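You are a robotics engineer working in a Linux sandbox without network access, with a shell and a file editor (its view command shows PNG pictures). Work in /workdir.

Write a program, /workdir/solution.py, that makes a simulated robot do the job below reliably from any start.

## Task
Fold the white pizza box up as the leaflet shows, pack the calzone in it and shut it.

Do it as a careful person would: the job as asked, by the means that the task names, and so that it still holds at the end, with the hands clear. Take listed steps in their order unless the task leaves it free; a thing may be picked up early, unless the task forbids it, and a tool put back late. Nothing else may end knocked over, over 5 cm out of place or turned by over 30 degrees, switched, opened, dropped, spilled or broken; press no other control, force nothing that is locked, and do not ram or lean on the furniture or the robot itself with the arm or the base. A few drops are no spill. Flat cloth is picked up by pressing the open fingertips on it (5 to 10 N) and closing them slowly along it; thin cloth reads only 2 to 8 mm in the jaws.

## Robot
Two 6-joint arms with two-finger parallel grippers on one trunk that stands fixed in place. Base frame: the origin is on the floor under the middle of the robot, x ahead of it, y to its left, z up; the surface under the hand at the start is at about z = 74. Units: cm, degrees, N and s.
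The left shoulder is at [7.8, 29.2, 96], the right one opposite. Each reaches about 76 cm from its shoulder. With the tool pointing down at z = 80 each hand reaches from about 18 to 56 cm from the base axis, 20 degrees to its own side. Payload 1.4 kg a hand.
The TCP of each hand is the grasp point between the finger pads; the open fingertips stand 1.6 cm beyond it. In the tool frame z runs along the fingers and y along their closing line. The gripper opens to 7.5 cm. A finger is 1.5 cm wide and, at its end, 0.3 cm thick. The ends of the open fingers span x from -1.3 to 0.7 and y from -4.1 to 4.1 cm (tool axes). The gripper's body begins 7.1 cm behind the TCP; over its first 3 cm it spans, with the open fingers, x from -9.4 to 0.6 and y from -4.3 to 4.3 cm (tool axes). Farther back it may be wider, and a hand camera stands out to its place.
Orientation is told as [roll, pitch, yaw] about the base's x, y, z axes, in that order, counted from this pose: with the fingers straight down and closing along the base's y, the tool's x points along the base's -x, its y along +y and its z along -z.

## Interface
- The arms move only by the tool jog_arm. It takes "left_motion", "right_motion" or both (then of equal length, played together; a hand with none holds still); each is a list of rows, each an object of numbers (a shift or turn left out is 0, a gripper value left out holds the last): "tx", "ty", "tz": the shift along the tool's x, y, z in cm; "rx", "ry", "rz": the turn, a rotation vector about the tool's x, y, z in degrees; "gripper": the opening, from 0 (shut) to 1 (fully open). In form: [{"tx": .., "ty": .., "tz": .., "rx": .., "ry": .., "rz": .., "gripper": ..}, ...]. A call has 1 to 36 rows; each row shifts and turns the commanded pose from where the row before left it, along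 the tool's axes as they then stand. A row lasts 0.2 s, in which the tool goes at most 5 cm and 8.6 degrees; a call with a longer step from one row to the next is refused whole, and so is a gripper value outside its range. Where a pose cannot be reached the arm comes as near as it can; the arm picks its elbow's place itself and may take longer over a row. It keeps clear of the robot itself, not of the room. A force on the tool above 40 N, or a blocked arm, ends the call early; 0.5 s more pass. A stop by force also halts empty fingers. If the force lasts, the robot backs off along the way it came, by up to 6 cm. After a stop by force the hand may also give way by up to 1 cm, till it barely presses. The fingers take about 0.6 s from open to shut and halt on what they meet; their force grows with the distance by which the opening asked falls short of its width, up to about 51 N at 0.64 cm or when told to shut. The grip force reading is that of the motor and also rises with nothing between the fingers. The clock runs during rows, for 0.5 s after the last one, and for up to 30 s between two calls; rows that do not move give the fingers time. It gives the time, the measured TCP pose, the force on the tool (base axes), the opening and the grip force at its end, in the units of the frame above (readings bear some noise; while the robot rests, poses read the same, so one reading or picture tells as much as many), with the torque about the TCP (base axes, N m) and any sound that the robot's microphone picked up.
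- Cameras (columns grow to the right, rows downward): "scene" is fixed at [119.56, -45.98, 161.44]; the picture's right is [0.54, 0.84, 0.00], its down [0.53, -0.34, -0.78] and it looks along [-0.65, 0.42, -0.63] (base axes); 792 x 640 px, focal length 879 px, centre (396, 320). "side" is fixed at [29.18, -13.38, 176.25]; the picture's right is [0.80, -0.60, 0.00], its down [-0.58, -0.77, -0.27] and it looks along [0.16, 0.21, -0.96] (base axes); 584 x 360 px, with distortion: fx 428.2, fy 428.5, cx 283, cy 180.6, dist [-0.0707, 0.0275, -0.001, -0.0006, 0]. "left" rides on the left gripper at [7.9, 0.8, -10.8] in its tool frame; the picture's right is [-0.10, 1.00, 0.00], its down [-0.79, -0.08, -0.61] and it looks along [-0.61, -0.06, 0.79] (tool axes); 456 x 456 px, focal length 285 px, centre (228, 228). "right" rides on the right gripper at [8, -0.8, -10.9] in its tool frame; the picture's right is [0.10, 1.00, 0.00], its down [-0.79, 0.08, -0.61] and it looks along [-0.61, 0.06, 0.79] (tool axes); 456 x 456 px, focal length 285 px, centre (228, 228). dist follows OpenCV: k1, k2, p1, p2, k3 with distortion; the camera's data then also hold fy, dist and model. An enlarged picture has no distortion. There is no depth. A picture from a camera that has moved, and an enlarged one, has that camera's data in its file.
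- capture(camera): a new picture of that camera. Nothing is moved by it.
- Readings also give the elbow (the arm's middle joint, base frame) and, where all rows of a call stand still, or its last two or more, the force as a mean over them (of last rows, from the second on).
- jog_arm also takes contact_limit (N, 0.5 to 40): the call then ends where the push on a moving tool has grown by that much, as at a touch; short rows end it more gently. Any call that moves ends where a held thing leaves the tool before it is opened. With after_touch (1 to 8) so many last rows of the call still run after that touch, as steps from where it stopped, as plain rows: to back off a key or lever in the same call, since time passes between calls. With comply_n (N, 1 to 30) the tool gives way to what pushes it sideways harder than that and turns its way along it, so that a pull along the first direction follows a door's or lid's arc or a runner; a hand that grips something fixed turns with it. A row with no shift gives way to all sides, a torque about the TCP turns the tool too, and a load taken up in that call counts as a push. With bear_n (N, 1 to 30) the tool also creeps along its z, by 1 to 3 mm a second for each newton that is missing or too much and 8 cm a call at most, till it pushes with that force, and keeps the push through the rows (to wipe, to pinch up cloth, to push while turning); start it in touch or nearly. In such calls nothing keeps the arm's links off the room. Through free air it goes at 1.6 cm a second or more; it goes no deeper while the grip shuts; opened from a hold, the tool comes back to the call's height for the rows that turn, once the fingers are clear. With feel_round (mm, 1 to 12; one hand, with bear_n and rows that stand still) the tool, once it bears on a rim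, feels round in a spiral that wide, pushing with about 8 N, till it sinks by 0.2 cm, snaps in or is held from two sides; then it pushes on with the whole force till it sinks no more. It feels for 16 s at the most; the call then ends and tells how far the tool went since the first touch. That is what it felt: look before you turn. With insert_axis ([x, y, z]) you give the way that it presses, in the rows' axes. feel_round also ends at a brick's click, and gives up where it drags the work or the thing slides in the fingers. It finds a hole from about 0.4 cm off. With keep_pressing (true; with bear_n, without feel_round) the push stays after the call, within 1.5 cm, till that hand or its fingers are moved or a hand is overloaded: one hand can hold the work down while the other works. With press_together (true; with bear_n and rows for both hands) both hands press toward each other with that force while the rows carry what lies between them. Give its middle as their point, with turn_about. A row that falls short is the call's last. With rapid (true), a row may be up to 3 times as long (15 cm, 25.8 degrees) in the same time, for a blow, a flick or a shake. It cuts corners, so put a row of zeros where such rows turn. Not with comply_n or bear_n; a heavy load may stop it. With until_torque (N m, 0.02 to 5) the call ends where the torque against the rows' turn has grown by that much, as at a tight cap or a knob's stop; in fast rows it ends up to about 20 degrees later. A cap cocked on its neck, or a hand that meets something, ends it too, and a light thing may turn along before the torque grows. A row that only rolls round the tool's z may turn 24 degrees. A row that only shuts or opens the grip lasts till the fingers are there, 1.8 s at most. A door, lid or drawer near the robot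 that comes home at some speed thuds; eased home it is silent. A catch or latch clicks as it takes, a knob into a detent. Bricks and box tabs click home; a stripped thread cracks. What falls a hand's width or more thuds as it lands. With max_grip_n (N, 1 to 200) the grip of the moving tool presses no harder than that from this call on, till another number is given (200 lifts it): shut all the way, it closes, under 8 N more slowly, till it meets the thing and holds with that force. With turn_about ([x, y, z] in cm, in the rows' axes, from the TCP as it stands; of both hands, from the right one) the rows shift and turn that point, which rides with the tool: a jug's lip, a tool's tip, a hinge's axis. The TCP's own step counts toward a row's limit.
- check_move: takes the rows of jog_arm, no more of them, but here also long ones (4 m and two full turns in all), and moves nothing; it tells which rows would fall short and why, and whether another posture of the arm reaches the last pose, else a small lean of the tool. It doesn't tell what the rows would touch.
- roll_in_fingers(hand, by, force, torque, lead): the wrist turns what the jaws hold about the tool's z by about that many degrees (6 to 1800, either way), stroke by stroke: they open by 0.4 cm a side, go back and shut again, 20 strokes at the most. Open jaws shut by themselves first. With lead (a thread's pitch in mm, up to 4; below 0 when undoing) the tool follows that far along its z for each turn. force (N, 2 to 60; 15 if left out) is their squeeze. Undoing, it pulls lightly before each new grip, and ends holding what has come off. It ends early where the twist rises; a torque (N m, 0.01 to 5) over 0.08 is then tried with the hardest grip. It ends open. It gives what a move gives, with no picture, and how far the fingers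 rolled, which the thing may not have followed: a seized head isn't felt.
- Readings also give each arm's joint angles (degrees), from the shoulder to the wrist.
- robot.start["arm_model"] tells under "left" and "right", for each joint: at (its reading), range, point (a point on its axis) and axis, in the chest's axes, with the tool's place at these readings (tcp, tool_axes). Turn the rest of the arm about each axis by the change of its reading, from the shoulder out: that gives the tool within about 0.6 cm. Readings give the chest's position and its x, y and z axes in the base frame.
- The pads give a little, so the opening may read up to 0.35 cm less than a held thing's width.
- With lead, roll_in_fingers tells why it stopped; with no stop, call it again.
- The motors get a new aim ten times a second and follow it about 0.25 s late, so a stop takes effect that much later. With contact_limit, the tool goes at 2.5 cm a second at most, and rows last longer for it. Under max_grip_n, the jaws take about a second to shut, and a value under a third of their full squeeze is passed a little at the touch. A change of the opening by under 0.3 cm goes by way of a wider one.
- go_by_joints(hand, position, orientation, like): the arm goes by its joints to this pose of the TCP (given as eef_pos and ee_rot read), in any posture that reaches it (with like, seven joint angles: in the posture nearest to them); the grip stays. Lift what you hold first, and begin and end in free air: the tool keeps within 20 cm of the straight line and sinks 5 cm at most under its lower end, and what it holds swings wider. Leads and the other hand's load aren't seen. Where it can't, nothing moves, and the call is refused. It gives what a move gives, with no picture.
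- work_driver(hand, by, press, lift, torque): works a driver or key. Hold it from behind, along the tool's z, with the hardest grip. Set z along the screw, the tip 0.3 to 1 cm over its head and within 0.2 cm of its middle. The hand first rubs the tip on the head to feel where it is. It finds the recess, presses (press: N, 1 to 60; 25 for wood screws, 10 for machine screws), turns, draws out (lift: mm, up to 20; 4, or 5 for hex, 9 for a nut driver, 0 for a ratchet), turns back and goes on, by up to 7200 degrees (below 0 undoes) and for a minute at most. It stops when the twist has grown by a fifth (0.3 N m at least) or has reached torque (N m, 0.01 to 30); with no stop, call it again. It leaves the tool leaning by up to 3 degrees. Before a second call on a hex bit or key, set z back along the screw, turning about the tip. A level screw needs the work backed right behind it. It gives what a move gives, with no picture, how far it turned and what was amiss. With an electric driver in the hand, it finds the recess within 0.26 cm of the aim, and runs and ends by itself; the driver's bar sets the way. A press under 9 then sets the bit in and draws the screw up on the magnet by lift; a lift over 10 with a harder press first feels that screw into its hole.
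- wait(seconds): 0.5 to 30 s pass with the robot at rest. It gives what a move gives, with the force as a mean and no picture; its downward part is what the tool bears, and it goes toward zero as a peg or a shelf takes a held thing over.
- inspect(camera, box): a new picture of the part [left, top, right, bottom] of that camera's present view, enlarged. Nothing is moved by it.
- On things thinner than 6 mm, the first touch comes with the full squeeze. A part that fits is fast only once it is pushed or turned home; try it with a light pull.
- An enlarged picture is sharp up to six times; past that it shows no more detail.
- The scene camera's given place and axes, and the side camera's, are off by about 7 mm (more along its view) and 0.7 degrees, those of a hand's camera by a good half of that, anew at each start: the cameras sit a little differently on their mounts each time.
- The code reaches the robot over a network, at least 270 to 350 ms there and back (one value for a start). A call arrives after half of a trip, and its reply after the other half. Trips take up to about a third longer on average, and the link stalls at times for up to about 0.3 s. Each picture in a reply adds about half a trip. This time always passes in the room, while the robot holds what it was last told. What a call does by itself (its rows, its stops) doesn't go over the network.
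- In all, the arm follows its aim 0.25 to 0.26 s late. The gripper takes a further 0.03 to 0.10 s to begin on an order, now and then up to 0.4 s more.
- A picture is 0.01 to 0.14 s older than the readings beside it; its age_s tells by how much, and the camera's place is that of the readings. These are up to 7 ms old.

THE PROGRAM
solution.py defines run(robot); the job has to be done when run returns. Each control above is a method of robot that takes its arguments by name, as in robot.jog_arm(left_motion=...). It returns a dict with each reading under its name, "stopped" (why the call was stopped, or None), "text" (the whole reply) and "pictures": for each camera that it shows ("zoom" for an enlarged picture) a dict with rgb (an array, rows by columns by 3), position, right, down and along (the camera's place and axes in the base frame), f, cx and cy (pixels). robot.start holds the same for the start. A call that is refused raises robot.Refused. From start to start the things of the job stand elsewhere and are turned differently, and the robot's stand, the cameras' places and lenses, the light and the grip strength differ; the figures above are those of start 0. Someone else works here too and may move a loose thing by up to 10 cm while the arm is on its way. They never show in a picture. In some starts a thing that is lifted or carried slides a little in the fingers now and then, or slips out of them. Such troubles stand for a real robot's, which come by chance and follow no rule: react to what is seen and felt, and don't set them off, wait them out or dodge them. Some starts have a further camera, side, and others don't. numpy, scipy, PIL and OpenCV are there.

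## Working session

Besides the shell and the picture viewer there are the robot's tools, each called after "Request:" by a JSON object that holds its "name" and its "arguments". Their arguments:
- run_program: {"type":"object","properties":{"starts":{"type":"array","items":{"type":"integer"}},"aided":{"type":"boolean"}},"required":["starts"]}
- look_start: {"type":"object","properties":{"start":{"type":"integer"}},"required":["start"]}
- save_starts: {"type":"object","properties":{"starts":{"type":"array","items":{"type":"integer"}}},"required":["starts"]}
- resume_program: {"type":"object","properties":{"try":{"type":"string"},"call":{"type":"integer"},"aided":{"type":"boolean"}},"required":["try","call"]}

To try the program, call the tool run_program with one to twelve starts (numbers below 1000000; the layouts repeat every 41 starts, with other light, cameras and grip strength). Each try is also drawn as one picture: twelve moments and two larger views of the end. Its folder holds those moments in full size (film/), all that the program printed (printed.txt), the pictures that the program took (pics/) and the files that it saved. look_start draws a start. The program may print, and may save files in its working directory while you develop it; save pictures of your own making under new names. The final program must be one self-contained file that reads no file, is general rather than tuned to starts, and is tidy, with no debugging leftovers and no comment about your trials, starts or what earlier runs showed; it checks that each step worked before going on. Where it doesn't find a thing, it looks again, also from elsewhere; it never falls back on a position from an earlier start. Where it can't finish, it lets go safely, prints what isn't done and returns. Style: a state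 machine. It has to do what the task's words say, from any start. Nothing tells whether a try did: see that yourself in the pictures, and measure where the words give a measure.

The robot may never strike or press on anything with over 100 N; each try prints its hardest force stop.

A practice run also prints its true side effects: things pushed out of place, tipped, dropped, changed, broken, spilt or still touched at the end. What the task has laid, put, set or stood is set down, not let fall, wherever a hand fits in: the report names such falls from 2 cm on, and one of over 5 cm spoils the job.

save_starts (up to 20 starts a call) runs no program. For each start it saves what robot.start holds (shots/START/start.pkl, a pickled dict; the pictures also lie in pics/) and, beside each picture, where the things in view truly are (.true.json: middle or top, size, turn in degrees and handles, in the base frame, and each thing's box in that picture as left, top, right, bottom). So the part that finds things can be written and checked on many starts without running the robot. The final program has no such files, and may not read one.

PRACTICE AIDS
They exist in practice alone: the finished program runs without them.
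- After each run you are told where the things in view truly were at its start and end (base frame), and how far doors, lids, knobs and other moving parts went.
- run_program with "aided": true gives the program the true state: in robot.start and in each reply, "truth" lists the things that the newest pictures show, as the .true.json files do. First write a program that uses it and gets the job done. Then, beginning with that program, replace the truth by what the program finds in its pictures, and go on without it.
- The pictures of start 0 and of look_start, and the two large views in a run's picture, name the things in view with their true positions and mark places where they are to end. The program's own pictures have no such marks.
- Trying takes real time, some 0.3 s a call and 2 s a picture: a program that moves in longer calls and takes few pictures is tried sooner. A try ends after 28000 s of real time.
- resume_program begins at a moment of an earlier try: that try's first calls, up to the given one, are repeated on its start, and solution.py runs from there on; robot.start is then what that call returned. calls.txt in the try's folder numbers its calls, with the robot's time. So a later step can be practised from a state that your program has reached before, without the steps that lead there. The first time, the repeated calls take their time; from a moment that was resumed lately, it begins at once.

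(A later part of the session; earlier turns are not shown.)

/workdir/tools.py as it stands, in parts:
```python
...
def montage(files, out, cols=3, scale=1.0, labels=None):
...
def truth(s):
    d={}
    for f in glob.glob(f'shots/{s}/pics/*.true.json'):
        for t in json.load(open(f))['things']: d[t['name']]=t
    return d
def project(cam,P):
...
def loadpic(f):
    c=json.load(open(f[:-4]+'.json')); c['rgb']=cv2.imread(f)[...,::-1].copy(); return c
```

```bash
cd /workdir; cut -c1-600 runs/004_start22/printed.txt; ls runs/004_start22/pics; cat runs/004_start22/calls.txt
```

```text
['Refused', 'start']
0.9415562152862549 dict_keys(['stopped', 'text', 'time', 'left_eef_pos', 'left_ee_rot', 'left_contact_force', 'left_wrist_torque', 'left_grip_width', 'left_grasp_force', 'left_joint angles', 'left_elbow', 'right_eef_pos', 'right_ee_rot', 'right_contact_force', 'right_wrist_torque', 'right_grip_width', 'right_grasp_force', 'right_joint angles', 'right_elbow', "left joints allow a turn about the tool's z of", 'chest position', 'chest axes', 'truth', 'pictures']) dict_keys([])
time: 1.8
left_eef_pos: [31.14, 12.61, 85.43]
left_ee_rot: [-0.2, -0.6, -0.1]
left_contact_force: [0.4, -0.9, 0.6]
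left_wrist_torque: [0.06, 0.09, 0.06]
left_grip_width: 7.51
left_grasp_force: 0.1
left_joint angles: [30.6, 20.8, 0.0, 109.2, 49.4, 90.1, 30.4]
left_elbow: [15.81, 24.2, 120.71]
right_eef_pos: [28.49, -17.41, 100.29]
right_ee_rot: [0.0, 0.2, 0.0]
right_contact_force: [-0.4, -0.4, 0.5]
right_wrist_torque: [-0.01, -0.01, 0.0]
right_grip_width: 7.51
right_grasp_force: 0.1
right_joint angles: [25.0, 5.7, 0.0, 93.5, 81.0, 89.9, 25.0]
right_elbow: [10.22, -28.01, 122.29]
left joints allow a turn about the tool's z of: [160.0, -90.0]
chest position: [0.0, 0.01, 95.98]
chest axes: [[1.0, 0.0, 0.0], [0.0, 1.0, 0.0], [0.0, 0.0, 1.0]]
0.5144522190093994 2.8 [31.12, 12.6, 85.44] [-0.2, -0.6, -0.2] [0.0, 0.2, 1.4]
0.46896791458129883 3.9 [31.11, 12.6, 85.44] [-0.2, -0.6, -0.2] [-1.3, -0.2, 0.7]
0.5979316234588623 5.0 [31.11, 12.61, 85.43] [-0.2, -0.6, -0.2] [0.5, 0.2, 0.4]
6.8 [30.82, 12.77, 94.85] [0.2, 0.0, -0.3] [0.4, -0.2, -3.0]
5.039421081542969 time: 17.6
left_eef_pos: [30.87, 12.78, 94.87]
left_ee_rot: [0.2, 0.0, -0.3]
left_contact_force: [-0.2, -0.3, -1.1]
left_mean force: [0.05, 0.13, -0.91]
left_wrist_torque: [0.0, -0.03, -0.01]
left_grip_width: 7.51
left_grasp_force: 0.1
left_joint angles: [30.6, 15.2, 0.0, 94.5, 70.4, 90.1, 30.3]
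left_elbow: [13.72, 25.49, 121.51]
right_eef_pos: [28.48, -17.41, 100.28]
right_ee_rot: [0.0, 0.2, 0.0]
right_contact_force: [-0.6, 0.6, -0.5]
right_mean force: [0.1, -0.16, -0.03]
right_wrist_torque: [0.01, -0.01, -0.03]
right_grip_width: 7.51
right_grasp_force: 0.1
right_joint angles: [25.0, 5.7, 0.0, 93.5, 81.0, 89.9, 25.0]
right_elbow: [10.22, -28.01, 122.29]
chest position: [0.0, 0.01, 95.98]
chest axes: [[1.0, 0.0, 0.0], [0.0, 1.0, 0.0], [0.0, 0.0, 1.0]]
{'stopped': None, 'text': 'left hand would fall short: row 1 (row 1: joint 4 at its end (1 is at the shoulder); short by 46.5 cm and 0.0 degrees; no clear posture reaches the last pose from here)', 'left hand would fall short': 'row 1 (row 1: joint 4 at its end (1 is at the shoulder); short by 46.5 cm and 0.0 degrees; no clear posture reaches the last pose from here)', 'truth': [{'name': 'white pizza box', 'centre': [38.5, 2.6, 74.1], 'size': [17.3, 18.3, 0.3], 'yaw': 48.0, 'tilt': 0, 'foot_top_z': [74.0, 74.3]}, {'name': 'calzone', 'centre': [62.6, -18.0, 76.7], 'size': [12.4, 5.5, 3.0], 'yaw
1.3608646392822266 dict_keys(['stopped', 'text', 'taken', 'truth', 'pictures']) taken
000_left.json
000_left.png
000_right.json
000_right.png
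000_scene.json
000_scene.png
000_side.json
000_side.png
010_scene.json
010_scene.png
1 1.8 s jog_arm
2 2.8 s jog_arm
3 3.9 s jog_arm
4 5.0 s jog_arm
5 6.8 s jog_arm
6 17.6 s wait
7 18.2 s check_move
8 18.5 s capture
```

```bash
cd /workdir; cat > lib.py <<'EOF'
import numpy as np, cv2, json
from scipy.spatial.transform import Rotation as Rot
from tools import project
R0=np.diag([-1.,1.,-1.])
def unit(v): v=np.asarray(v,float); return v/np.linalg.norm(v)
def rot(axis,deg): return Rot.from_rotvec(unit(axis)*np.radians(deg)).as_matrix()
def rpy2R(a): return Rot.from_euler('xyz',a,degrees=True).as_matrix()@R0
def R2rpy(R): return Rot.from_matrix(R@R0.T).as_euler('xyz',degrees=True)
def rotvec(R): return np.degrees(Rot.from_matrix(R).as_rotvec())
def frame(z,x=None,y=None):
    z=unit(z)
    if x is not None:
        x=unit(np.asarray(x)-z*np.dot(x,z)); y=np.cross(z,x)
    else:
        y=unit(np.asarray(y)-z*np.dot(y,z)); x=np.cross(y,z)
    return np.stack([x,y,z],1)
class Bot:
    def __init__(s,robot,cmd=None):
        s.robot=robot; s.r=robot.start; s.truth={}
        s.note(robot.start)
        s.cmd={h:s.pose(h) for h in('left','right')}
        if cmd: s.cmd.update(cmd)
        s.n=0
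    def note(s,r):
        if 'left_eef_pos' in r: s.r=r
        for t in r.get('truth') or []: s.truth[t['name'].replace('white pizza box','box').replace('box ','')]=t
    def pose(s,h): return np.array(s.r[h+'_eef_pos'],float),rpy2R(s.r[h+'_ee_rot'])
    def rows(s,h,way,step,turn):
        p,R=s.cmd[h]; out=[]
        for w in way:
            q,Q=np.asarray(w[0],float),w[1]; g=w[2] if len(w)>2 else None
            rv=rotvec(R.T@Q)
            n=max(1,int(np.ceil(max(np.linalg.norm(q-p)/step,np.linalg.norm(rv)/turn)-1e-6)))
            for i in range(n):
                out.append((p+(q-p)*(i+1)/n,R@Rot.from_rotvec(np.radians(rv)*(i+1)/n).as_matrix(),g))
            p,R=q,Q
        return out
    def move(s,step=3,turn=8,hold=0,opts={},**ways):
        paths={h:s.rows(h,w,step,turn) for h,w in ways.items()}
        n=max(len(p) for p in paths.values())+hold
        for h,p in paths.items(): p+= [p[-1]]*(n-len(p))
        for k in range(0,n,36):
            args={}
            for h,path in paths.items():
                p,R=s.cmd[h]; rows=[]
                for q,Q,g in path[k:k+36]:
                    t=R.T@(q-p); rv=rotvec(R.T@Q)
                    row=dict(zip(('tx','ty','tz','rx','ry','rz'),[round(float(v),4) for v in (*t,*rv)]))
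                    if g is not None: row['gripper']=float(g)
                    rows.append(row); p,R=q,Q
                s.cmd[h]=(p,R); args[h+'_motion']=rows
            r=s.robot.jog_arm(**args,**opts); s.note(r); s.n+=1
            extra=[l for l in r['text'].split('\n') if not l.startswith(('time','left_','right_','chest')) and 'joints allow' not in l]
            if extra: print('  !!',extra)
            if r['stopped']:
                print('  STOP',r['stopped'])
                for h in paths: s.cmd[h]=s.pose(h)
                break
        return s.r
    def show(s,h,tag=''):
        p,R=s.pose(h); c,C=s.cmd[h]
        print(f"{tag} t={s.r['time']} {h} p={p.round(2)} cmd-p={(c-p).round(2)} drot={rotvec(C@R.T).round(1)} F={s.r[h+'_contact_force']} g={s.r[h+'_grip_width']} q={s.r[h+'_joint angles']}")
    def cap(s,cam):
        r=s.robot.capture(camera=cam); s.note(r); s.n+=1; return r['pictures'][cam]
    def zoom(s,cam,P,size):
        c=s.cams[cam]; uv=project(c,np.array(P)); d=np.dot(np.array(P)-c['position'],c['along']); w=size*c['f']/d/2
        H,W=c['rgb'].shape[:2]
        b=[int(max(0,uv[0]-w)),int(max(0,uv[1]-w*H/W)),int(min(W,uv[0]+w)),int(min(H,uv[1]+w*H/W))]
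        r=s.robot.inspect(camera=cam,box=b); s.note(r); s.n+=1; return r['pictures']['zoom']
    def angles(s):
        return {k:t['now'] for k,t in s.truth.items() if 'now' in t and abs(t['now'])>0.5}
np.set_printoptions(suppress=True,precision=2,linewidth=200)
EOF
cat > solution.py <<'EOF'
import sys; sys.path.insert(0,'/workdir')
from lib import *
def run(robot):
    b=Bot(robot); b.cams=robot.start['pictures']
    P=np.array([38,-17,88.])
    c=b.cams['scene']; look=unit(P-c['position']); right=np.array(c['right']); down=np.cross(look,right)
    az=np.degrees(np.arctan2(look[1],look[0])); print(az)
    # side view (along y), front view (along x)
    for name,R in [('side',frame(down,y=look)),('front',frame(down,x=look)),('side',frame(down,y=-look))]:
        print(R2rpy(R))
    for yaw,pitch in [(az-90,0),(az-135,0),(az-180,0),(az-45,0)]:
        R=rot(right,-30)@rpy2R([0,pitch,yaw])
        b.move(right=[(P,R,1)]); b.show('right')
        b.zoom('scene',P+[0,0,5],26)
        if yaw in (az-90,az-180):
            b.cap('right')
            b.move(right=[(P,R,0)],hold=4); b.show('right')
            b.zoom('scene',P+[0,0,3],16); b.cap('right')
EOF
```

```text
(no output)
```

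Request:
{"name": "run_program", "arguments": {"starts": [22], "aided": true}}

```text
start 22: the program ran to its end; ended at 20 s after 16 calls; force stops 0; side effects: none; picture: runs/005_start22/film.png
truly, at the start (base frame, cm): white pizza box middle [38.5, 2.6, 74.1], turned 48.0 degrees; calzone middle [62.6, -18.0, 76.7], turned -144.0 degrees; white pizza box inside top [38.4, 2.7, 74.3], turned 48.0 degrees; white pizza box back wall middle [29.8, 10.5, 74.1], turned to -0.0 degrees (shut 90.0, open 0.0); white pizza box right back ear middle [37.4, 18.9, 74.1], turned to 0.0 degrees (shut 90.0, open 0.0); white pizza box lid middle [21.4, 18.1, 74.1], turned to 0.0 degrees (shut 90.0, open 0.0); white pizza box right lid wing middle [28.1, 26.0, 74.1], turned to 0.0 degrees (shut 90.0, open 0.0); white pizza box left back ear middle [22.2, 2.1, 74.1], turned to 0.0 degrees (shut 90.0, open 0.0); white pizza box right side middle [46.1, 11.0, 74.1], turned to 0.0 degrees (shut 90.0, open 0.0); white pizza box left lid wing middle [14.2, 10.7, 74.1], turned to 0.0 degrees (shut 90.0, open 0.0); white pizza box left side middle [30.9, -5.8, 74.1], turned to 0.0 degrees (shut 90.0, open 0.0); white pizza box left front ear middle [39.6, -13.7, 74.1], turned to -0.0 degrees (shut 90.0, open 0.0); white pizza box lid flap middle [13.4, 25.4, 74.1], turned to 0.0 degrees (shut 90.0, open 0.0); white pizza box front wall middle [47.3, -5.4, 74.1], turned to -0.0 degrees (shut 90.0, open 0.0); white pizza box right front ear middle [54.8, 3.1, 74.1], turned to -0.0 degrees (shut 90.0, open 0.0); white pizza box wall top middle [49.5, -7.4, 74.1], turned to -0.0 degrees (shut 90.0, open 0.0)
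truly, at the end (base frame, cm): white pizza box middle [38.5, 2.6, 74.1], turned 48.0 degrees; calzone middle [62.6, -18.0, 76.7], turned -144.0 degrees; white pizza box inside top [38.4, 2.7, 74.3], turned 48.0 degrees; white pizza box left front ear middle [39.6, -13.7, 74.1], turned to -0.0 degrees (shut 90.0, open 0.0); white pizza box left side middle [30.9, -5.8, 74.1], turned to 0.0 degrees (shut 90.0, open 0.0); white pizza box front wall middle [47.3, -5.4, 74.1], turned to -0.0 degrees (shut 90.0, open 0.0); white pizza box wall top middle [49.5, -7.4, 74.1], turned to -0.0 degrees (shut 90.0, open 0.0); white pizza box inner wall middle [51.7, -9.3, 74.1], turned to -0.0 degrees (shut 90.0, open 0.0); white pizza box back wall middle [29.8, 10.5, 74.1], turned to -0.0 degrees (shut 90.0, open 0.0); white pizza box right back ear middle [37.4, 18.9, 74.1], turned to 0.0 degrees (shut 90.0, open 0.0); white pizza box lid middle [21.4, 18.1, 74.1], turned to 0.0 degrees (shut 90.0, open 0.0); white pizza box right lid wing middle [28.1, 26.0, 74.1], turned to 0.0 degrees (shut 90.0, open 0.0); white pizza box left back ear middle [22.2, 2.1, 74.1], turned to 0.0 degrees (shut 90.0, open 0.0); white pizza box right side middle [46.1, 11.0, 74.1], turned to 0.0 degrees (shut 90.0, open 0.0); white pizza box left lid wing middle [14.2, 10.7, 74.1], turned to 0.0 degrees (shut 90.0, open 0.0); serving board middle [62.6, -17.9, 74.6], turned 126.0 degrees
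truly, parts that move: white pizza box back wall turns from 90 (shut) to 0 (open) degrees: -0 at the start, -0 to -0 on the way, -0 at the end; white pizza box right back ear turns from 90 (shut) to 0 (open) degrees: 0 at the start, 0 to 0 on the way, 0 at the end; white pizza box lid turns from 90 (shut) to 0 (open) degrees: 0 at the start, 0 to 0 on the way, 0 at the end; white pizza box right lid wing turns from 90 (shut) to 0 (open) degrees: 0 at the start, 0 to 0 on the way, 0 at the end; white pizza box left back ear turns from 90 (shut) to 0 (open) degrees: 0 at the start, 0 to 0 on the way, 0 at the end; white pizza box right side turns from 90 (shut) to 0 (open) degrees: 0 at the start, 0 to 0 on the way, 0 at the end; white pizza box left lid wing turns from 90 (shut) to 0 (open) degrees: 0 at the start, 0 to 0 on the way, 0 at the end; white pizza box left side turns from 90 (shut) to 0 (open) degrees: 0 at the start, 0 to 0 on the way, 0 at the end
113.19588187754597
[-40.52   2.98  20.65]
[ -3.91 -40.45 -66.8 ]
[  40.52   -2.98 -159.35]
 t=2.0 right p=[ 37.94 -17.1   88.13] cmd-p=[ 0.06  0.1  -0.13] drot=[-0.2 -0.4  0.6] F=[-4.4, -4.2, 0.2] g=7.51 q=[33.6, 36.5, 0.0, 84.8, 68.5, 118.1, 13.4]
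 t=5.3 right p=[ 38.13 -16.98  88.05] cmd-p=[-0.13 -0.02 -0.05] drot=[-0.1  0.2  0.1] F=[0.6, -0.7, 0.3] g=0.0 q=[33.9, 36.6, 0.0, 84.8, 67.9, 118.6, 13.2]
 t=8.3 right p=[ 37.97 -16.82  87.86] cmd-p=[ 0.03 -0.18  0.14] drot=[ 0.1 -0.5 -0.4] F=[0.1, 1.1, -1.8] g=7.51 q=[30.6, 31.8, 0.0, 89.2, 66.8, 119.0, 54.0]
 t=10.9 right p=[ 38.01 -16.9   87.91] cmd-p=[-0.01 -0.1   0.09] drot=[-0.1 -0.5 -0.6] F=[2.4, 1.1, 0.6] g=7.51 q=[29.3, 24.3, 0.0, 98.5, 64.2, 119.0, 97.2]
 t=14.2 right p=[ 37.96 -16.96  87.89] cmd-p=[ 0.04 -0.04  0.11] drot=[-0.2 -0.2 -0.2] F=[1.1, 1.3, 0.0] g=0.0 q=[29.3, 23.9, 0.0, 99.0, 63.8, 119.0, 97.5]
 t=19.4 right p=[ 38.15 -17.12  88.03] cmd-p=[-0.15  0.12 -0.03] drot=[0.  0.  0.4] F=[3.5, 4.8, -1.0] g=7.51 q=[37.8, 37.1, 0.0, 87.9, 66.8, 117.9, -27.0]
```

```bash
cd /workdir; ls runs/005_start22/pics/*.png; python3 -c "
from tools import *
montage(sorted(glob.glob('runs/005_start22/pics/*zoom*.png'))[:6],'v/m.png',3,0.8)
montage(sorted(glob.glob('runs/005_start22/pics/*right*.png'))[1:3],'v/m1.png',2,1.5)
"
```

```text
runs/005_start22/pics/000_left.png
runs/005_start22/pics/000_right.png
runs/005_start22/pics/000_scene.png
runs/005_start22/pics/000_side.png
runs/005_start22/pics/002_zoom.png
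runs/005_start22/pics/003_right.png
runs/005_start22/pics/006_zoom.png
runs/005_start22/pics/007_right.png
runs/005_start22/pics/009_zoom.png
runs/005_start22/pics/012_zoom.png
runs/005_start22/pics/013_right.png
runs/005_start22/pics/015_zoom.png
runs/005_start22/pics/016_right.png
runs/005_start22/pics/019_zoom.png
```

View /workdir/v/m.png

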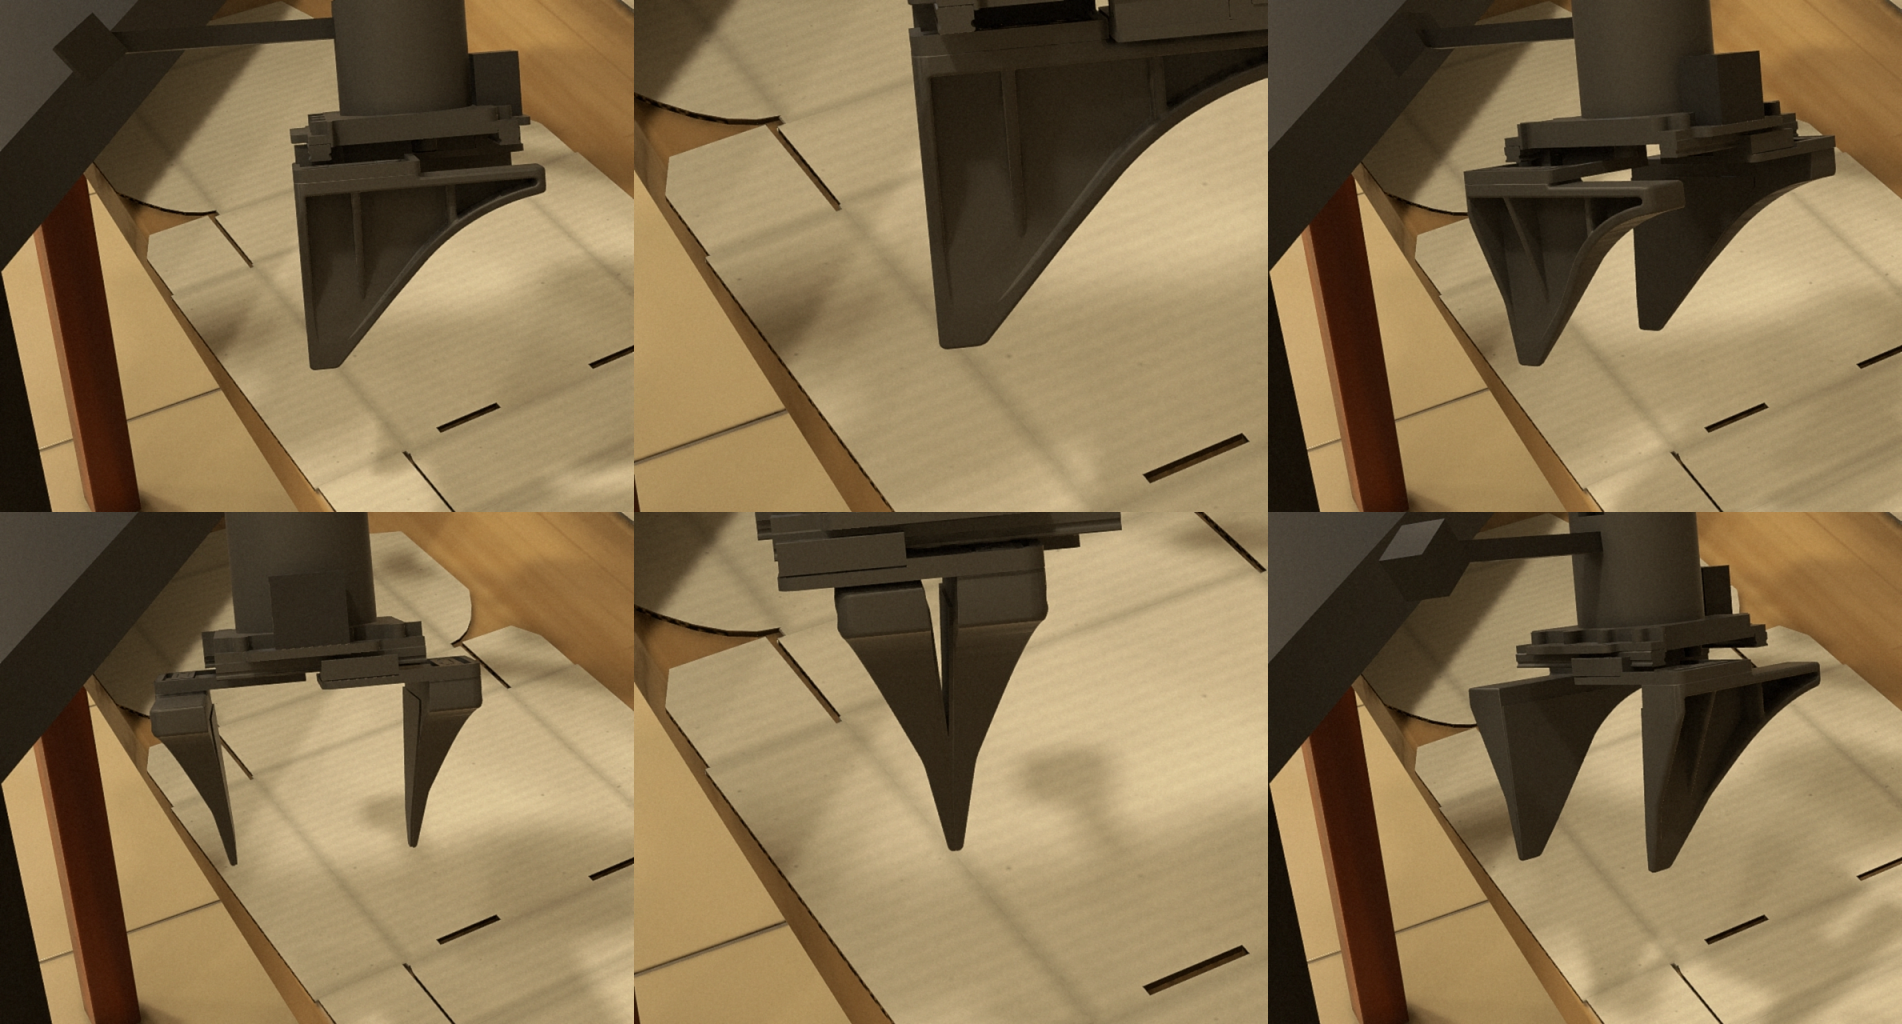

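View /workdir/v/m1.png

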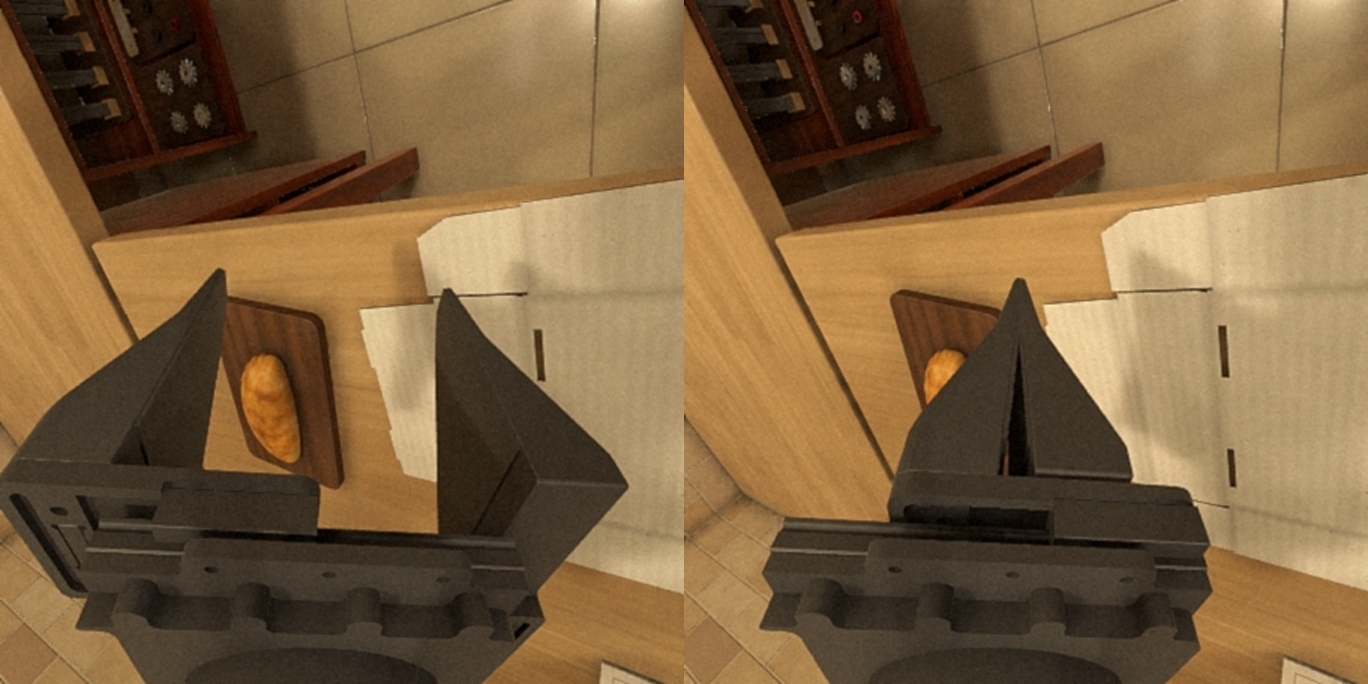

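```bash
cd /workdir; cat >> lib.py <<'EOF'
Z=np.array([0,0,1.])
def tcp(tip,R): return np.asarray(tip,float)-1.6*R[:,2]
def W(tip,R,g=None): return (tcp(tip,R),R,g)
class Box:
    def __init__(s,c,yaw):
        s.c=np.array([c[0],c[1],74.0]); s.R=rot(Z,yaw); s.u=s.R[:,0]; s.v=s.R[:,1]; s.yaw=yaw
    def __call__(s,u,v,z=0): return s.c+s.R@np.array([u,v,z])
    def inv(s,p): return s.R.T@(np.asarray(p)-s.c)
def truebox(b): t=b.truth['box']; return Box(t['centre'],t['yaw'])
def tip(b,h): p,R=b.pose(h); return p+1.6*R[:,2]
def rep(b,h,tag,B):
    p,R=b.pose(h); c,C=b.cmd[h]; t=b.truth['box']
    print(f"{tag} #{b.n} {h[0]} tip={B.inv(tip(b,h))} cmd={B.inv(c+1.6*C[:,2])} F={B.R.T@b.r[h+'_contact_force']} g={b.r[h+'_grip_width']} box={B.inv(t['centre'])},{t['yaw']},{t['tilt']}",b.angles())
EOF
cat > solution.py <<'EOF'
import sys; sys.path.insert(0,'/workdir')
from lib import *
def run(robot):
    b=Bot(robot); b.cams=robot.start['pictures']; B=truebox(b)
    RL=rpy2R([0,0,B.yaw-90]); 
    b.move(left=[W(B(2,3,6),RL,0)],right=[W(B(-16,0,20),rpy2R([0,0,B.yaw]),0)])
    for z in (2,1,0.5,0,-0.5,-1,-1.5,-2):
        b.move(left=[W(B(2,3,z),RL)]); rep(b,'left','down',B)
    R=frame(-Z*np.cos(.5)+B.u*np.sin(.5),x=-B.u)
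    b.move(right=[W(B(-15.5,0,4),R)])
    for z in (1,0.5,0,-0.5):
        b.move(right=[W(B(-15.5,0,z),R)]); rep(b,'right','down',B)
    b.zoom('scene',B(-10,0,3),30)
    for u in (-14.5,-14,-13.5,-13):
        b.move(right=[W(B(u,0,-0.3),R)]); rep(b,'right','in',B)
    b.zoom('scene',B(-10,0,3),30)
    for a in (5,10,20,30,45,60,75,90):
        r=4.3; a=np.radians(a)
        b.move(right=[W(B(-8.65-r*np.cos(a),0,r*np.sin(a)),R)],step=.5); b.zoom('scene',B(-10,0,3),30); rep(b,'right','arc',B)
    b.move(right=[W(B(-16,0,5),R)],step=1); b.zoom('scene',B(-10,0,3),30); rep(b,'right','away',B)
    robot.wait(seconds=5); b.zoom('scene',B(-10,0,3),30); rep(b,'right','away',B)
EOF
```

```text
(no output)
```

Request:
{"name": "run_program", "arguments": {"starts": [22], "aided": true}}

```text
start 22: the program ran to its end; ended at 47 s after 40 calls; force stops 0; side effects: takeout box is still touched; picture: runs/006_start22/film.png
truly, at the start (base frame, cm): white pizza box middle [38.5, 2.6, 74.1], turned 48.0 degrees; calzone middle [62.6, -18.0, 76.7], turned -144.0 degrees; white pizza box inside top [38.4, 2.7, 74.3], turned 48.0 degrees; white pizza box back wall middle [29.8, 10.5, 74.1], turned to -0.0 degrees (shut 90.0, open 0.0); white pizza box right back ear middle [37.4, 18.9, 74.1], turned to 0.0 degrees (shut 90.0, open 0.0); white pizza box lid middle [21.4, 18.1, 74.1], turned to 0.0 degrees (shut 90.0, open 0.0); white pizza box right lid wing middle [28.1, 26.0, 74.1], turned to 0.0 degrees (shut 90.0, open 0.0); white pizza box left back ear middle [22.2, 2.1, 74.1], turned to 0.0 degrees (shut 90.0, open 0.0); white pizza box right side middle [46.1, 11.0, 74.1], turned to 0.0 degrees (shut 90.0, open 0.0); white pizza box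 left lid wing middle [14.2, 10.7, 74.1], turned to 0.0 degrees (shut 90.0, open 0.0); white pizza box left side middle [30.9, -5.8, 74.1], turned to 0.0 degrees (shut 90.0, open 0.0); white pizza box left front ear middle [39.6, -13.7, 74.1], turned to -0.0 degrees (shut 90.0, open 0.0); white pizza box lid flap middle [13.4, 25.4, 74.1], turned to 0.0 degrees (shut 90.0, open 0.0); white pizza box front wall middle [47.3, -5.4, 74.1], turned to -0.0 degrees (shut 90.0, open 0.0); white pizza box right front ear middle [54.8, 3.1, 74.1], turned to -0.0 degrees (shut 90.0, open 0.0); white pizza box wall top middle [49.5, -7.4, 74.1], turned to -0.0 degrees (shut 90.0, open 0.0)
truly, at the end (base frame, cm): white pizza box middle [38.5, 2.6, 74.1], turned 48.0 degrees; calzone middle [62.6, -18.0, 76.7], turned -144.0 degrees; white pizza box inside top [38.4, 2.7, 74.3], turned 48.0 degrees; white pizza box left side middle [30.9, -5.8, 74.2], turned to 0.0 degrees (shut 90.0, open 0.0); white pizza box back wall middle [29.8, 10.5, 74.1], turned to 0.0 degrees (shut 90.0, open 0.0); white pizza box right side middle [46.1, 11.0, 74.1], turned to 0.0 degrees (shut 90.0, open 0.0); white pizza box right back ear middle [37.4, 18.8, 74.2], turned to 0.0 degrees (shut 90.0, open 0.0); white pizza box left back ear middle [22.2, 2.1, 74.2], turned to 0.0 degrees (shut 90.0, open 0.0); white pizza box left front ear middle [39.7, -13.7, 74.2], turned to -0.0 degrees (shut 90.0, open 0.0); white pizza box front wall middle [47.3, -5.4, 74.1], turned to -0.0 degrees (shut 90.0, open 0.0); white pizza box right front ear middle [54.8, 3.1, 74.2], turned to -0.0 degrees (shut 90.0, open 0.0); white pizza box wall top middle [49.5, -7.4, 74.2], turned to -0.0 degrees (shut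 90.0, open 0.0); white pizza box lid middle [21.4, 18.1, 74.2], turned to -0.0 degrees (shut 90.0, open 0.0); white pizza box inner wall middle [51.7, -9.4, 74.2], turned to -0.0 degrees (shut 90.0, open 0.0); white pizza box right lid wing middle [28.1, 26.0, 74.1], turned to 0.0 degrees (shut 90.0, open 0.0); white pizza box left lid wing middle [14.2, 10.7, 74.2], turned to -0.0 degrees (shut 90.0, open 0.0)
truly, parts that move: white pizza box back wall turns from 90 (shut) to 0 (open) degrees: -0 at the start, -0 to -0 on the way, 0 at the end; white pizza box right back ear turns from 90 (shut) to 0 (open) degrees: 0 at the start, 0 to 0 on the way, 0 at the end; white pizza box lid turns from 90 (shut) to 0 (open) degrees: 0 at the start, 0 to 0 on the way, -0 at the end; white pizza box right lid wing turns from 90 (shut) to 0 (open) degrees: 0 at the start, 0 to 0 on the way, 0 at the end; white pizza box left back ear turns from 90 (shut) to 0 (open) degrees: 0 at the start, 0 to 0 on the way, 0 at the end; white pizza box right side turns from 90 (shut) to 0 (open) degrees: 0 at the start, 0 to 0 on the way, 0 at the end; white pizza box left lid wing turns from 90 (shut) to 0 (open) degrees: 0 at the start, 0 to 0 on the way, -0 at the end; white pizza box left side turns from 90 (shut) to 0 (open) degrees: 0 at the start, 0 to 0 on the way, 0 at the end
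=[ 2.   3.  -0.5] F=[-0.45  0.8   4.8 ] g=0.0 box=[0.  0.  0.1],48.0,0 {}
down #7 l tip=[2.05 2.91 0.38] cmd=[ 2.  3. -1.] F=[0.78 1.38 6.1 ] g=0.0 box=[0.  0.  0.1],48.0,0 {}
down #8 l tip=[2.04 2.91 0.33] cmd=[ 2.   3.  -1.5] F=[0.47 2.17 7.9 ] g=0.0 box=[0.  0.  0.1],48.0,0 {}
down #9 l tip=[2.06 2.92 0.28] cmd=[ 2.  3. -2.] F=[-0.14  5.39 10.3 ] g=0.0 box=[0.  0.  0.1],48.0,0 {}
down #11 r tip=[-15.55   0.     1.14] cmd=[-15.5  -0.    1. ] F=[-0.01 -0.14  2.1 ] g=0.0 box=[0.  0.  0.1],48.0,0 {}
down #12 r tip=[-15.53  -0.04   0.55] cmd=[-15.5  -0.    0.5] F=[-0.3  -0.27  0.6 ] g=0.0 box=[0.  0.  0.1],48.0,0 {}
down #13 r tip=[-15.45   0.03   0.13] cmd=[-15.5  -0.    0. ] F=[ 0.97 -0.48  1.6 ] g=0.0 box=[0.  0.  0.1],48.0,0 {}
down #14 r tip=[-15.46  -0.01  -0.39] cmd=[-15.5  -0.   -0.5] F=[ 0.56 -0.17  1.7 ] g=0.0 box=[0.  0.  0.1],48.0,0 {}
in #16 r tip=[-14.62   0.02  -0.25] cmd=[-14.5   0.   -0.3] F=[-2.75  0.21  1.9 ] g=0.0 box=[0.  0.  0.1],48.0,0 {}
in #17 r tip=[-14.02   0.04  -0.24] cmd=[-14.   -0.   -0.3] F=[-0.58 -0.25  0.8 ] g=0.0 box=[0.  0.  0.1],48.0,0 {}
in #18 r tip=[-13.49   0.03  -0.2 ] cmd=[-13.5  -0.   -0.3] F=[-3.96  0.07  2.1 ] g=0.0 box=[0.  0.  0.1],48.0,0 {}
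in #19 r tip=[-13.03  -0.01  -0.21] cmd=[-13.    0.   -0.3] F=[-1.37 -0.42  1.  ] g=0.0 box=[0.  0.  0.1],48.0,0 {}
arc #22 r tip=[-13.15  -0.02   0.11] cmd=[-12.93  -0.     0.37] F=[-0.33  0.51 -1.4 ] g=0.0 box=[0.  0.  0.1],48.0,0 {}
arc #24 r tip=[-12.98  -0.08   0.6 ] cmd=[-12.88  -0.     0.75] F=[ 2.26 -0.12 -3.9 ] g=0.0 box=[0.  0.  0.1],48.0,0 {}
arc #26 r tip=[-12.87  -0.11   1.26] cmd=[-12.69   0.     1.47] F=[-1.07 -0.16 -1.8 ] g=0.0 box=[0.  0.  0.1],48.0,0 {}
arc #28 r tip=[-12.52  -0.08   1.89] cmd=[-12.37  -0.     2.15] F=[-0.72 -0.25 -1.3 ] g=0.0 box=[0.  0.  0.1],48.0,0 {}
arc #30 r tip=[-11.87  -0.05   2.72] cmd=[-11.69   0.     3.04] F=[-1.04  0.41 -1.3 ] g=0.0 box=[0.  0.  0.1],48.0,0 {}
arc #32 r tip=[-11.01  -0.03   3.48] cmd=[-10.8   -0.     3.72] F=[ 0.56 -0.17 -0.5 ] g=0.0 box=[0.  0.  0.1],48.0,0 {}
arc #34 r tip=[-9.84 -0.14  4.16] cmd=[-9.76 -0.    4.15] F=[-3.29  0.67 -0.2 ] g=0.0 box=[0.  0.  0.1],48.0,0 {}
arc #36 r tip=[-8.72 -0.08  4.32] cmd=[-8.65 -0.    4.3 ] F=[-1.37 -0.42  0.1 ] g=0.0 box=[0.  0.  0.1],48.0,0 {}
away #38 r tip=[-15.83   0.01   4.91] cmd=[-16.   0.   5.] F=[ 2.33 -0.05  0.5 ] g=0.0 box=[0.  0.  0.1],48.0,0 {}
away #39 r tip=[-15.83   0.01   4.91] cmd=[-16.   0.   5.] F=[ 2.33 -0.05  0.5 ] g=0.0 box=[0.  0.  0.1],48.0,0 {}
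```

```bash
cd /workdir; cat > solution.py <<'EOF'
import sys; sys.path.insert(0,'/workdir')
from lib import *
def run(robot):
    b=Bot(robot); b.cams=robot.start['pictures']; B=truebox(b)
    b.zoom('scene',B(0,-6,0),42)
    b.zoom('scene',B(0,22,0),42)
    b.zoom('scene',b.truth['calzone']['centre'],20)
EOF
```

```text
(no output)
```

Request:
{"name": "run_program", "arguments": {"starts": [9], "aided": true}}

```text
start 9: the program ran to its end; ended at 2 s after 3 calls; force stops 0; side effects: none; picture: runs/007_start9/film.png
truly, at the start (base frame, cm): white pizza box middle [51.3, 17.8, 74.1], turned 15.0 degrees; calzone middle [60.4, -15.1, 76.7], turned 172.0 degrees; white pizza box inside top [51.2, 18.0, 74.3], turned 15.0 degrees; white pizza box left back ear middle [37.3, 26.1, 74.1], turned to 0.0 degrees (shut 90.0, open 0.0); white pizza box left side middle [40.4, 14.8, 74.1], turned to 0.0 degrees (shut 90.0, open 0.0); white pizza box left lid wing middle [35.2, 37.7, 74.1], turned to 0.0 degrees (shut 90.0, open 0.0); white pizza box left front ear middle [43.5, 3.5, 74.1], turned to -0.0 degrees (shut 90.0, open 0.0); white pizza box back wall middle [48.2, 29.2, 74.1], turned to -0.0 degrees (shut 90.0, open 0.0); white pizza box lid middle [45.2, 40.1, 74.1], turned to 0.0 degrees (shut 90.0, open 0.0); white pizza box front wall middle [54.4, 6.4, 74.1], turned to -0.0 degrees (shut 90.0, open 0.0); white pizza box wall top middle [55.2, 3.5, 74.1], turned to -0.0 degrees (shut 90.0, open 0.0); white pizza box inner wall middle [56.0, 0.7, 74.1], turned to -0.0 degrees (shut 90.0, open 0.0); white pizza box right back ear middle [59.1, 32.1, 74.1], turned to 0.0 degrees (shut 90.0, open 0.0); white pizza box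 right side middle [62.2, 20.8, 74.1], turned to -0.0 degrees (shut 90.0, open 0.0); white pizza box lid flap middle [42.3, 50.5, 74.1], turned to 0.0 degrees (shut 90.0, open 0.0); white pizza box right lid wing middle [55.0, 43.2, 74.1], turned to 0.0 degrees (shut 90.0, open 0.0)
truly, at the end (base frame, cm): white pizza box middle [51.3, 17.8, 74.1], turned 15.0 degrees; calzone middle [60.4, -15.1, 76.7], turned 172.0 degrees; white pizza box inside top [51.2, 18.0, 74.3], turned 15.0 degrees; white pizza box left back ear middle [37.3, 26.1, 74.1], turned to 0.0 degrees (shut 90.0, open 0.0); white pizza box left side middle [40.4, 14.8, 74.1], turned to 0.0 degrees (shut 90.0, open 0.0); white pizza box left lid wing middle [35.2, 37.7, 74.1], turned to 0.0 degrees (shut 90.0, open 0.0); white pizza box left front ear middle [43.5, 3.5, 74.1], turned to -0.0 degrees (shut 90.0, open 0.0); white pizza box back wall middle [48.2, 29.2, 74.1], turned to -0.0 degrees (shut 90.0, open 0.0); white pizza box lid middle [45.2, 40.1, 74.1], turned to 0.0 degrees (shut 90.0, open 0.0); white pizza box front wall middle [54.4, 6.4, 74.1], turned to -0.0 degrees (shut 90.0, open 0.0); white pizza box wall top middle [55.2, 3.5, 74.1], turned to -0.0 degrees (shut 90.0, open 0.0); white pizza box inner wall middle [56.0, 0.7, 74.1], turned to -0.0 degrees (shut 90.0, open 0.0); white pizza box right back ear middle [59.1, 32.1, 74.1], turned to 0.0 degrees (shut 90.0, open 0.0); white pizza box right side middle [62.2, 20.8, 74.1], turned to -0.0 degrees (shut 90.0, open 0.0); white pizza box lid flap middle [42.3, 50.5, 74.1], turned to 0.0 degrees (shut 90.0, open 0.0); white pizza box right lid wing middle [55.0, 43.2, 74.1], turned to 0.0 degrees (shut 90.0, open 0.0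)
truly, parts that move: white pizza box left back ear turns from 90 (shut) to 0 (open) degrees: 0 at the start, 0 to 0 on the way, 0 at the end; white pizza box left side turns from 90 (shut) to 0 (open) degrees: 0 at the start, 0 to 0 on the way, 0 at the end; white pizza box left lid wing turns from 90 (shut) to 0 (open) degrees: 0 at the start, 0 to 0 on the way, 0 at the end; white pizza box left front ear turns from 90 (shut) to 0 (open) degrees: -0 at the start, -0 to -0 on the way, -0 at the end; white pizza box back wall turns from 90 (shut) to 0 (open) degrees: -0 at the start, -0 to -0 on the way, -0 at the end; white pizza box lid turns from 90 (shut) to 0 (open) degrees: 0 at the start, 0 to 0 on the way, 0 at the end; white pizza box front wall turns from 90 (shut) to 0 (open) degrees: -0 at the start, -0 to -0 on the way, -0 at the end; white pizza box wall top turns from 90 (shut) to 0 (open) degrees: -0 at the start, -0 to -0 on the way, -0 at the end
```

```bash
cd /workdir; cat >> tools.py <<'EOF'
def boxview(cam,B,u0=-17,u1=17,v0=-24,v1=18,s=30,z=0.3,grid=True):
    us=u0+(np.arange(int((u1-u0)*s))+.5)/s; vs=v1-(np.arange(int((v1-v0)*s))+.5)/s
    V,U=np.meshgrid(vs,us,indexing='ij')
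    P=B.c+np.stack([U,V,np.full_like(U,z)],-1)@B.R.T
    uv=project(cam,P).astype(np.float32)
    im=cv2.remap(cam['rgb'][...,::-1].copy(),uv[...,0]-.5,uv[...,1]-.5,cv2.INTER_CUBIC)
    if grid:
        for u in range(int(u0)+1,int(u1)):
            for v in range(int(v0)+1,int(v1)):
                cv2.circle(im,(int((u-u0)*s),int((v1-v)*s)),2 if u%5==0 and v%5==0 else 1,(255,0,0),-1)
    return im
EOF
python3 -c "
from tools import *; from lib import *
B=Box([51.3,17.8],15.2)
f=sorted(glob.glob('runs/007_start9/pics/*zoom.png'))
montage([boxview(loadpic(f[0]),B,s=27),boxview(loadpic(f[1]),B,v0=-2,v1=40,s=27)],'v/m.png',2)
print(f)
"
```

```text
['runs/007_start9/pics/001_zoom.png', 'runs/007_start9/pics/002_zoom.png', 'runs/007_start9/pics/003_zoom.png']
```

View /workdir/v/m.png

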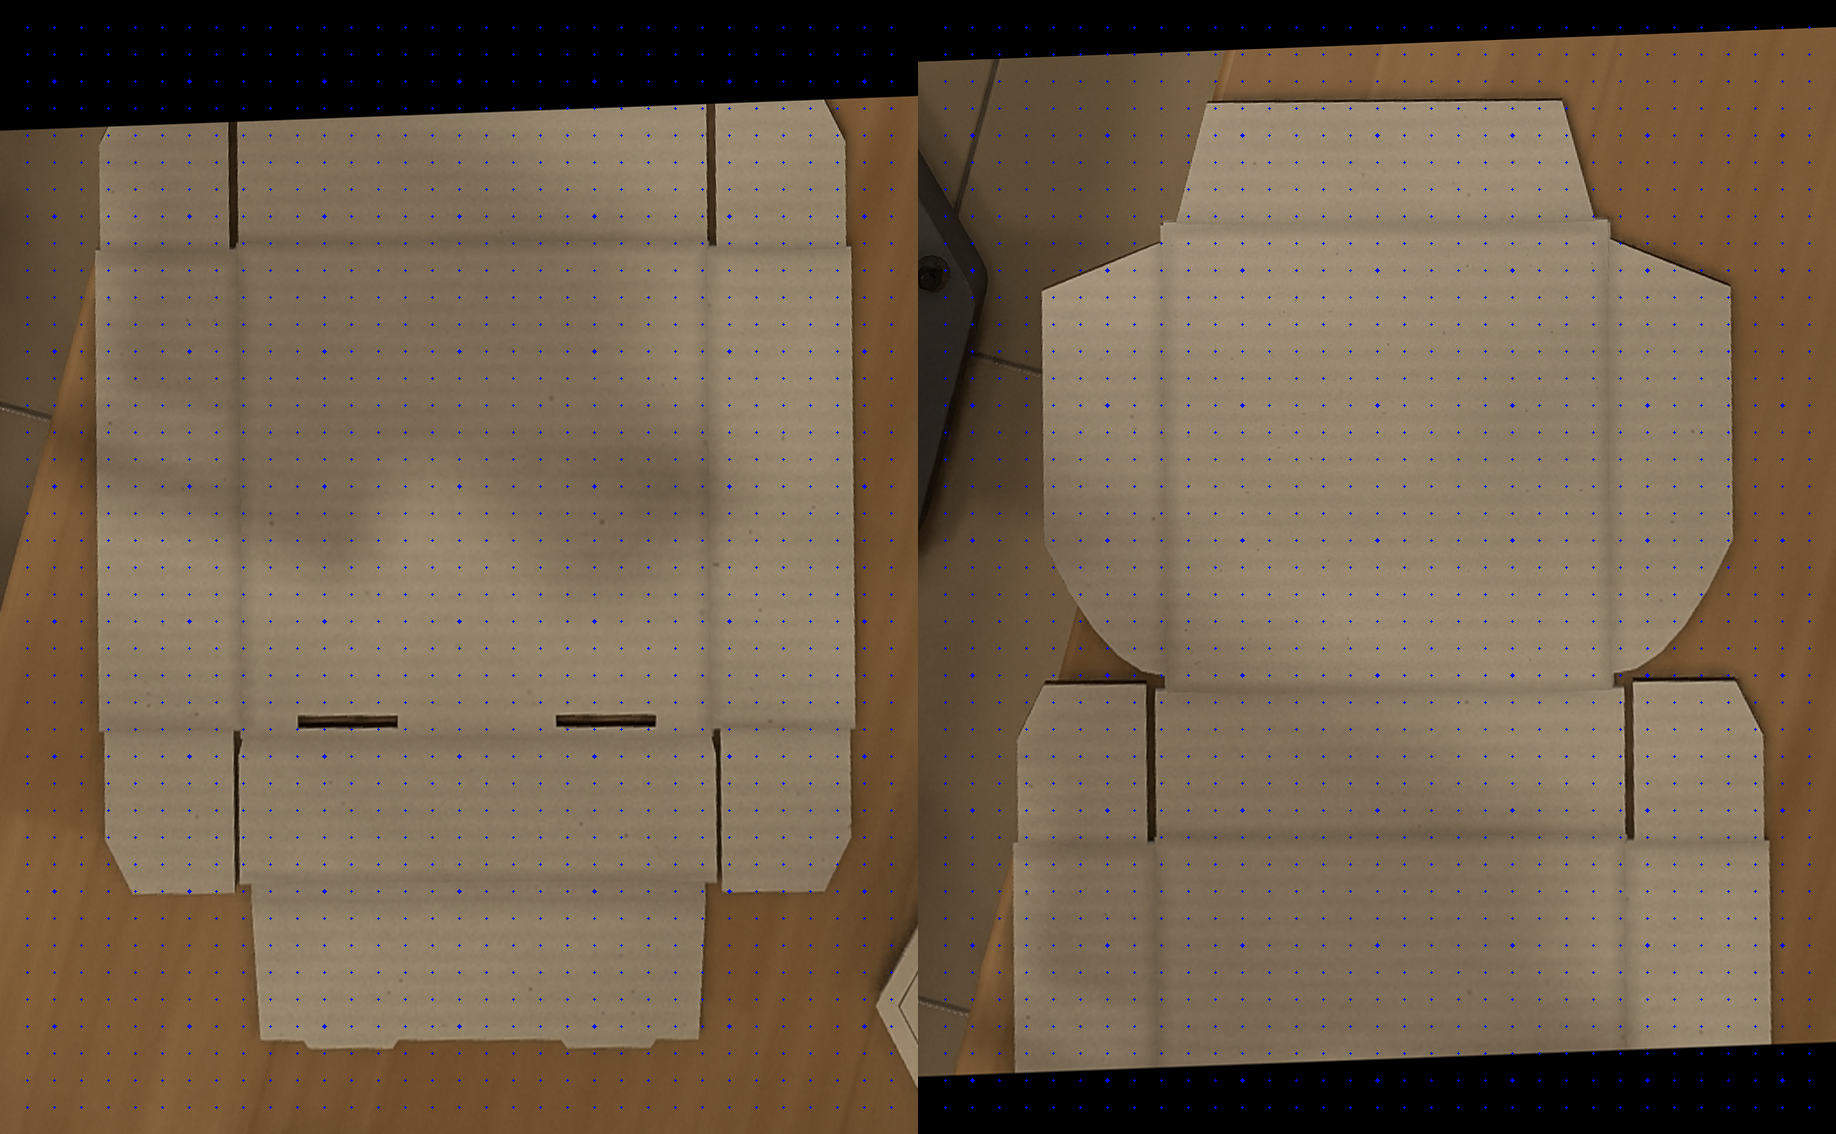

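```bash
cd /workdir; cat > solution.py <<'EOF'
import sys; sys.path.insert(0,'/workdir')
from lib import *
import pickle
def run(robot):
    b=Bot(robot); b.cams=robot.start['pictures']; B=truebox(b)
    rng=np.random.default_rng(0); log=[]
    for h,s in (('left',1),('right',-1)):
        o='right' if h=='left' else 'left'
        b.move(**{o:[W([28,-s*32,100],rpy2R([0,0,0]))]},step=4)
        k=0
        while k<22:
            T=B(rng.uniform(-12,12),rng.uniform(-14,10),rng.uniform(4,16))
            az=np.degrees(np.arctan2(T[1]-30*s,T[0]-6))
            R=rot(Z,az)@rot([0,1,0],-rng.uniform(-15,35))@rot([1,0,0],rng.uniform(-25,25))@rpy2R([0,0,rng.uniform(-90,90)])
            c=B.inv(T+R@[8,0,-12.4]); d=B.R.T@R@[-0.5,0,0.87]
            hit=c-d*c[2]/d[2]
            if abs(hit[0])>9 or not -14<hit[1]<16 or d[2]>-.6: continue
            p,Q=b.cmd[h]; t=Q.T@(tcp(T,R)-p); rv=rotvec(Q.T@R)
            chk=robot.check_move(**{h+'_motion':[dict(zip(('tx','ty','tz','rx','ry','rz'),map(float,(*t,*rv))))]})
            if 'short' in chk['text']: continue
            b.move(**{h:[W(T,R,[0,1][k%2])]},step=4,hold=1); k+=1
            pic=b.cap(h); log.append((h,pic,{k:v for k,v in b.r.items() if k!='pictures'},b.cmd[h]))
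    pickle.dump((robot.start,log),open('log.pkl','wb'))
EOF
```

```text
(no output)
```

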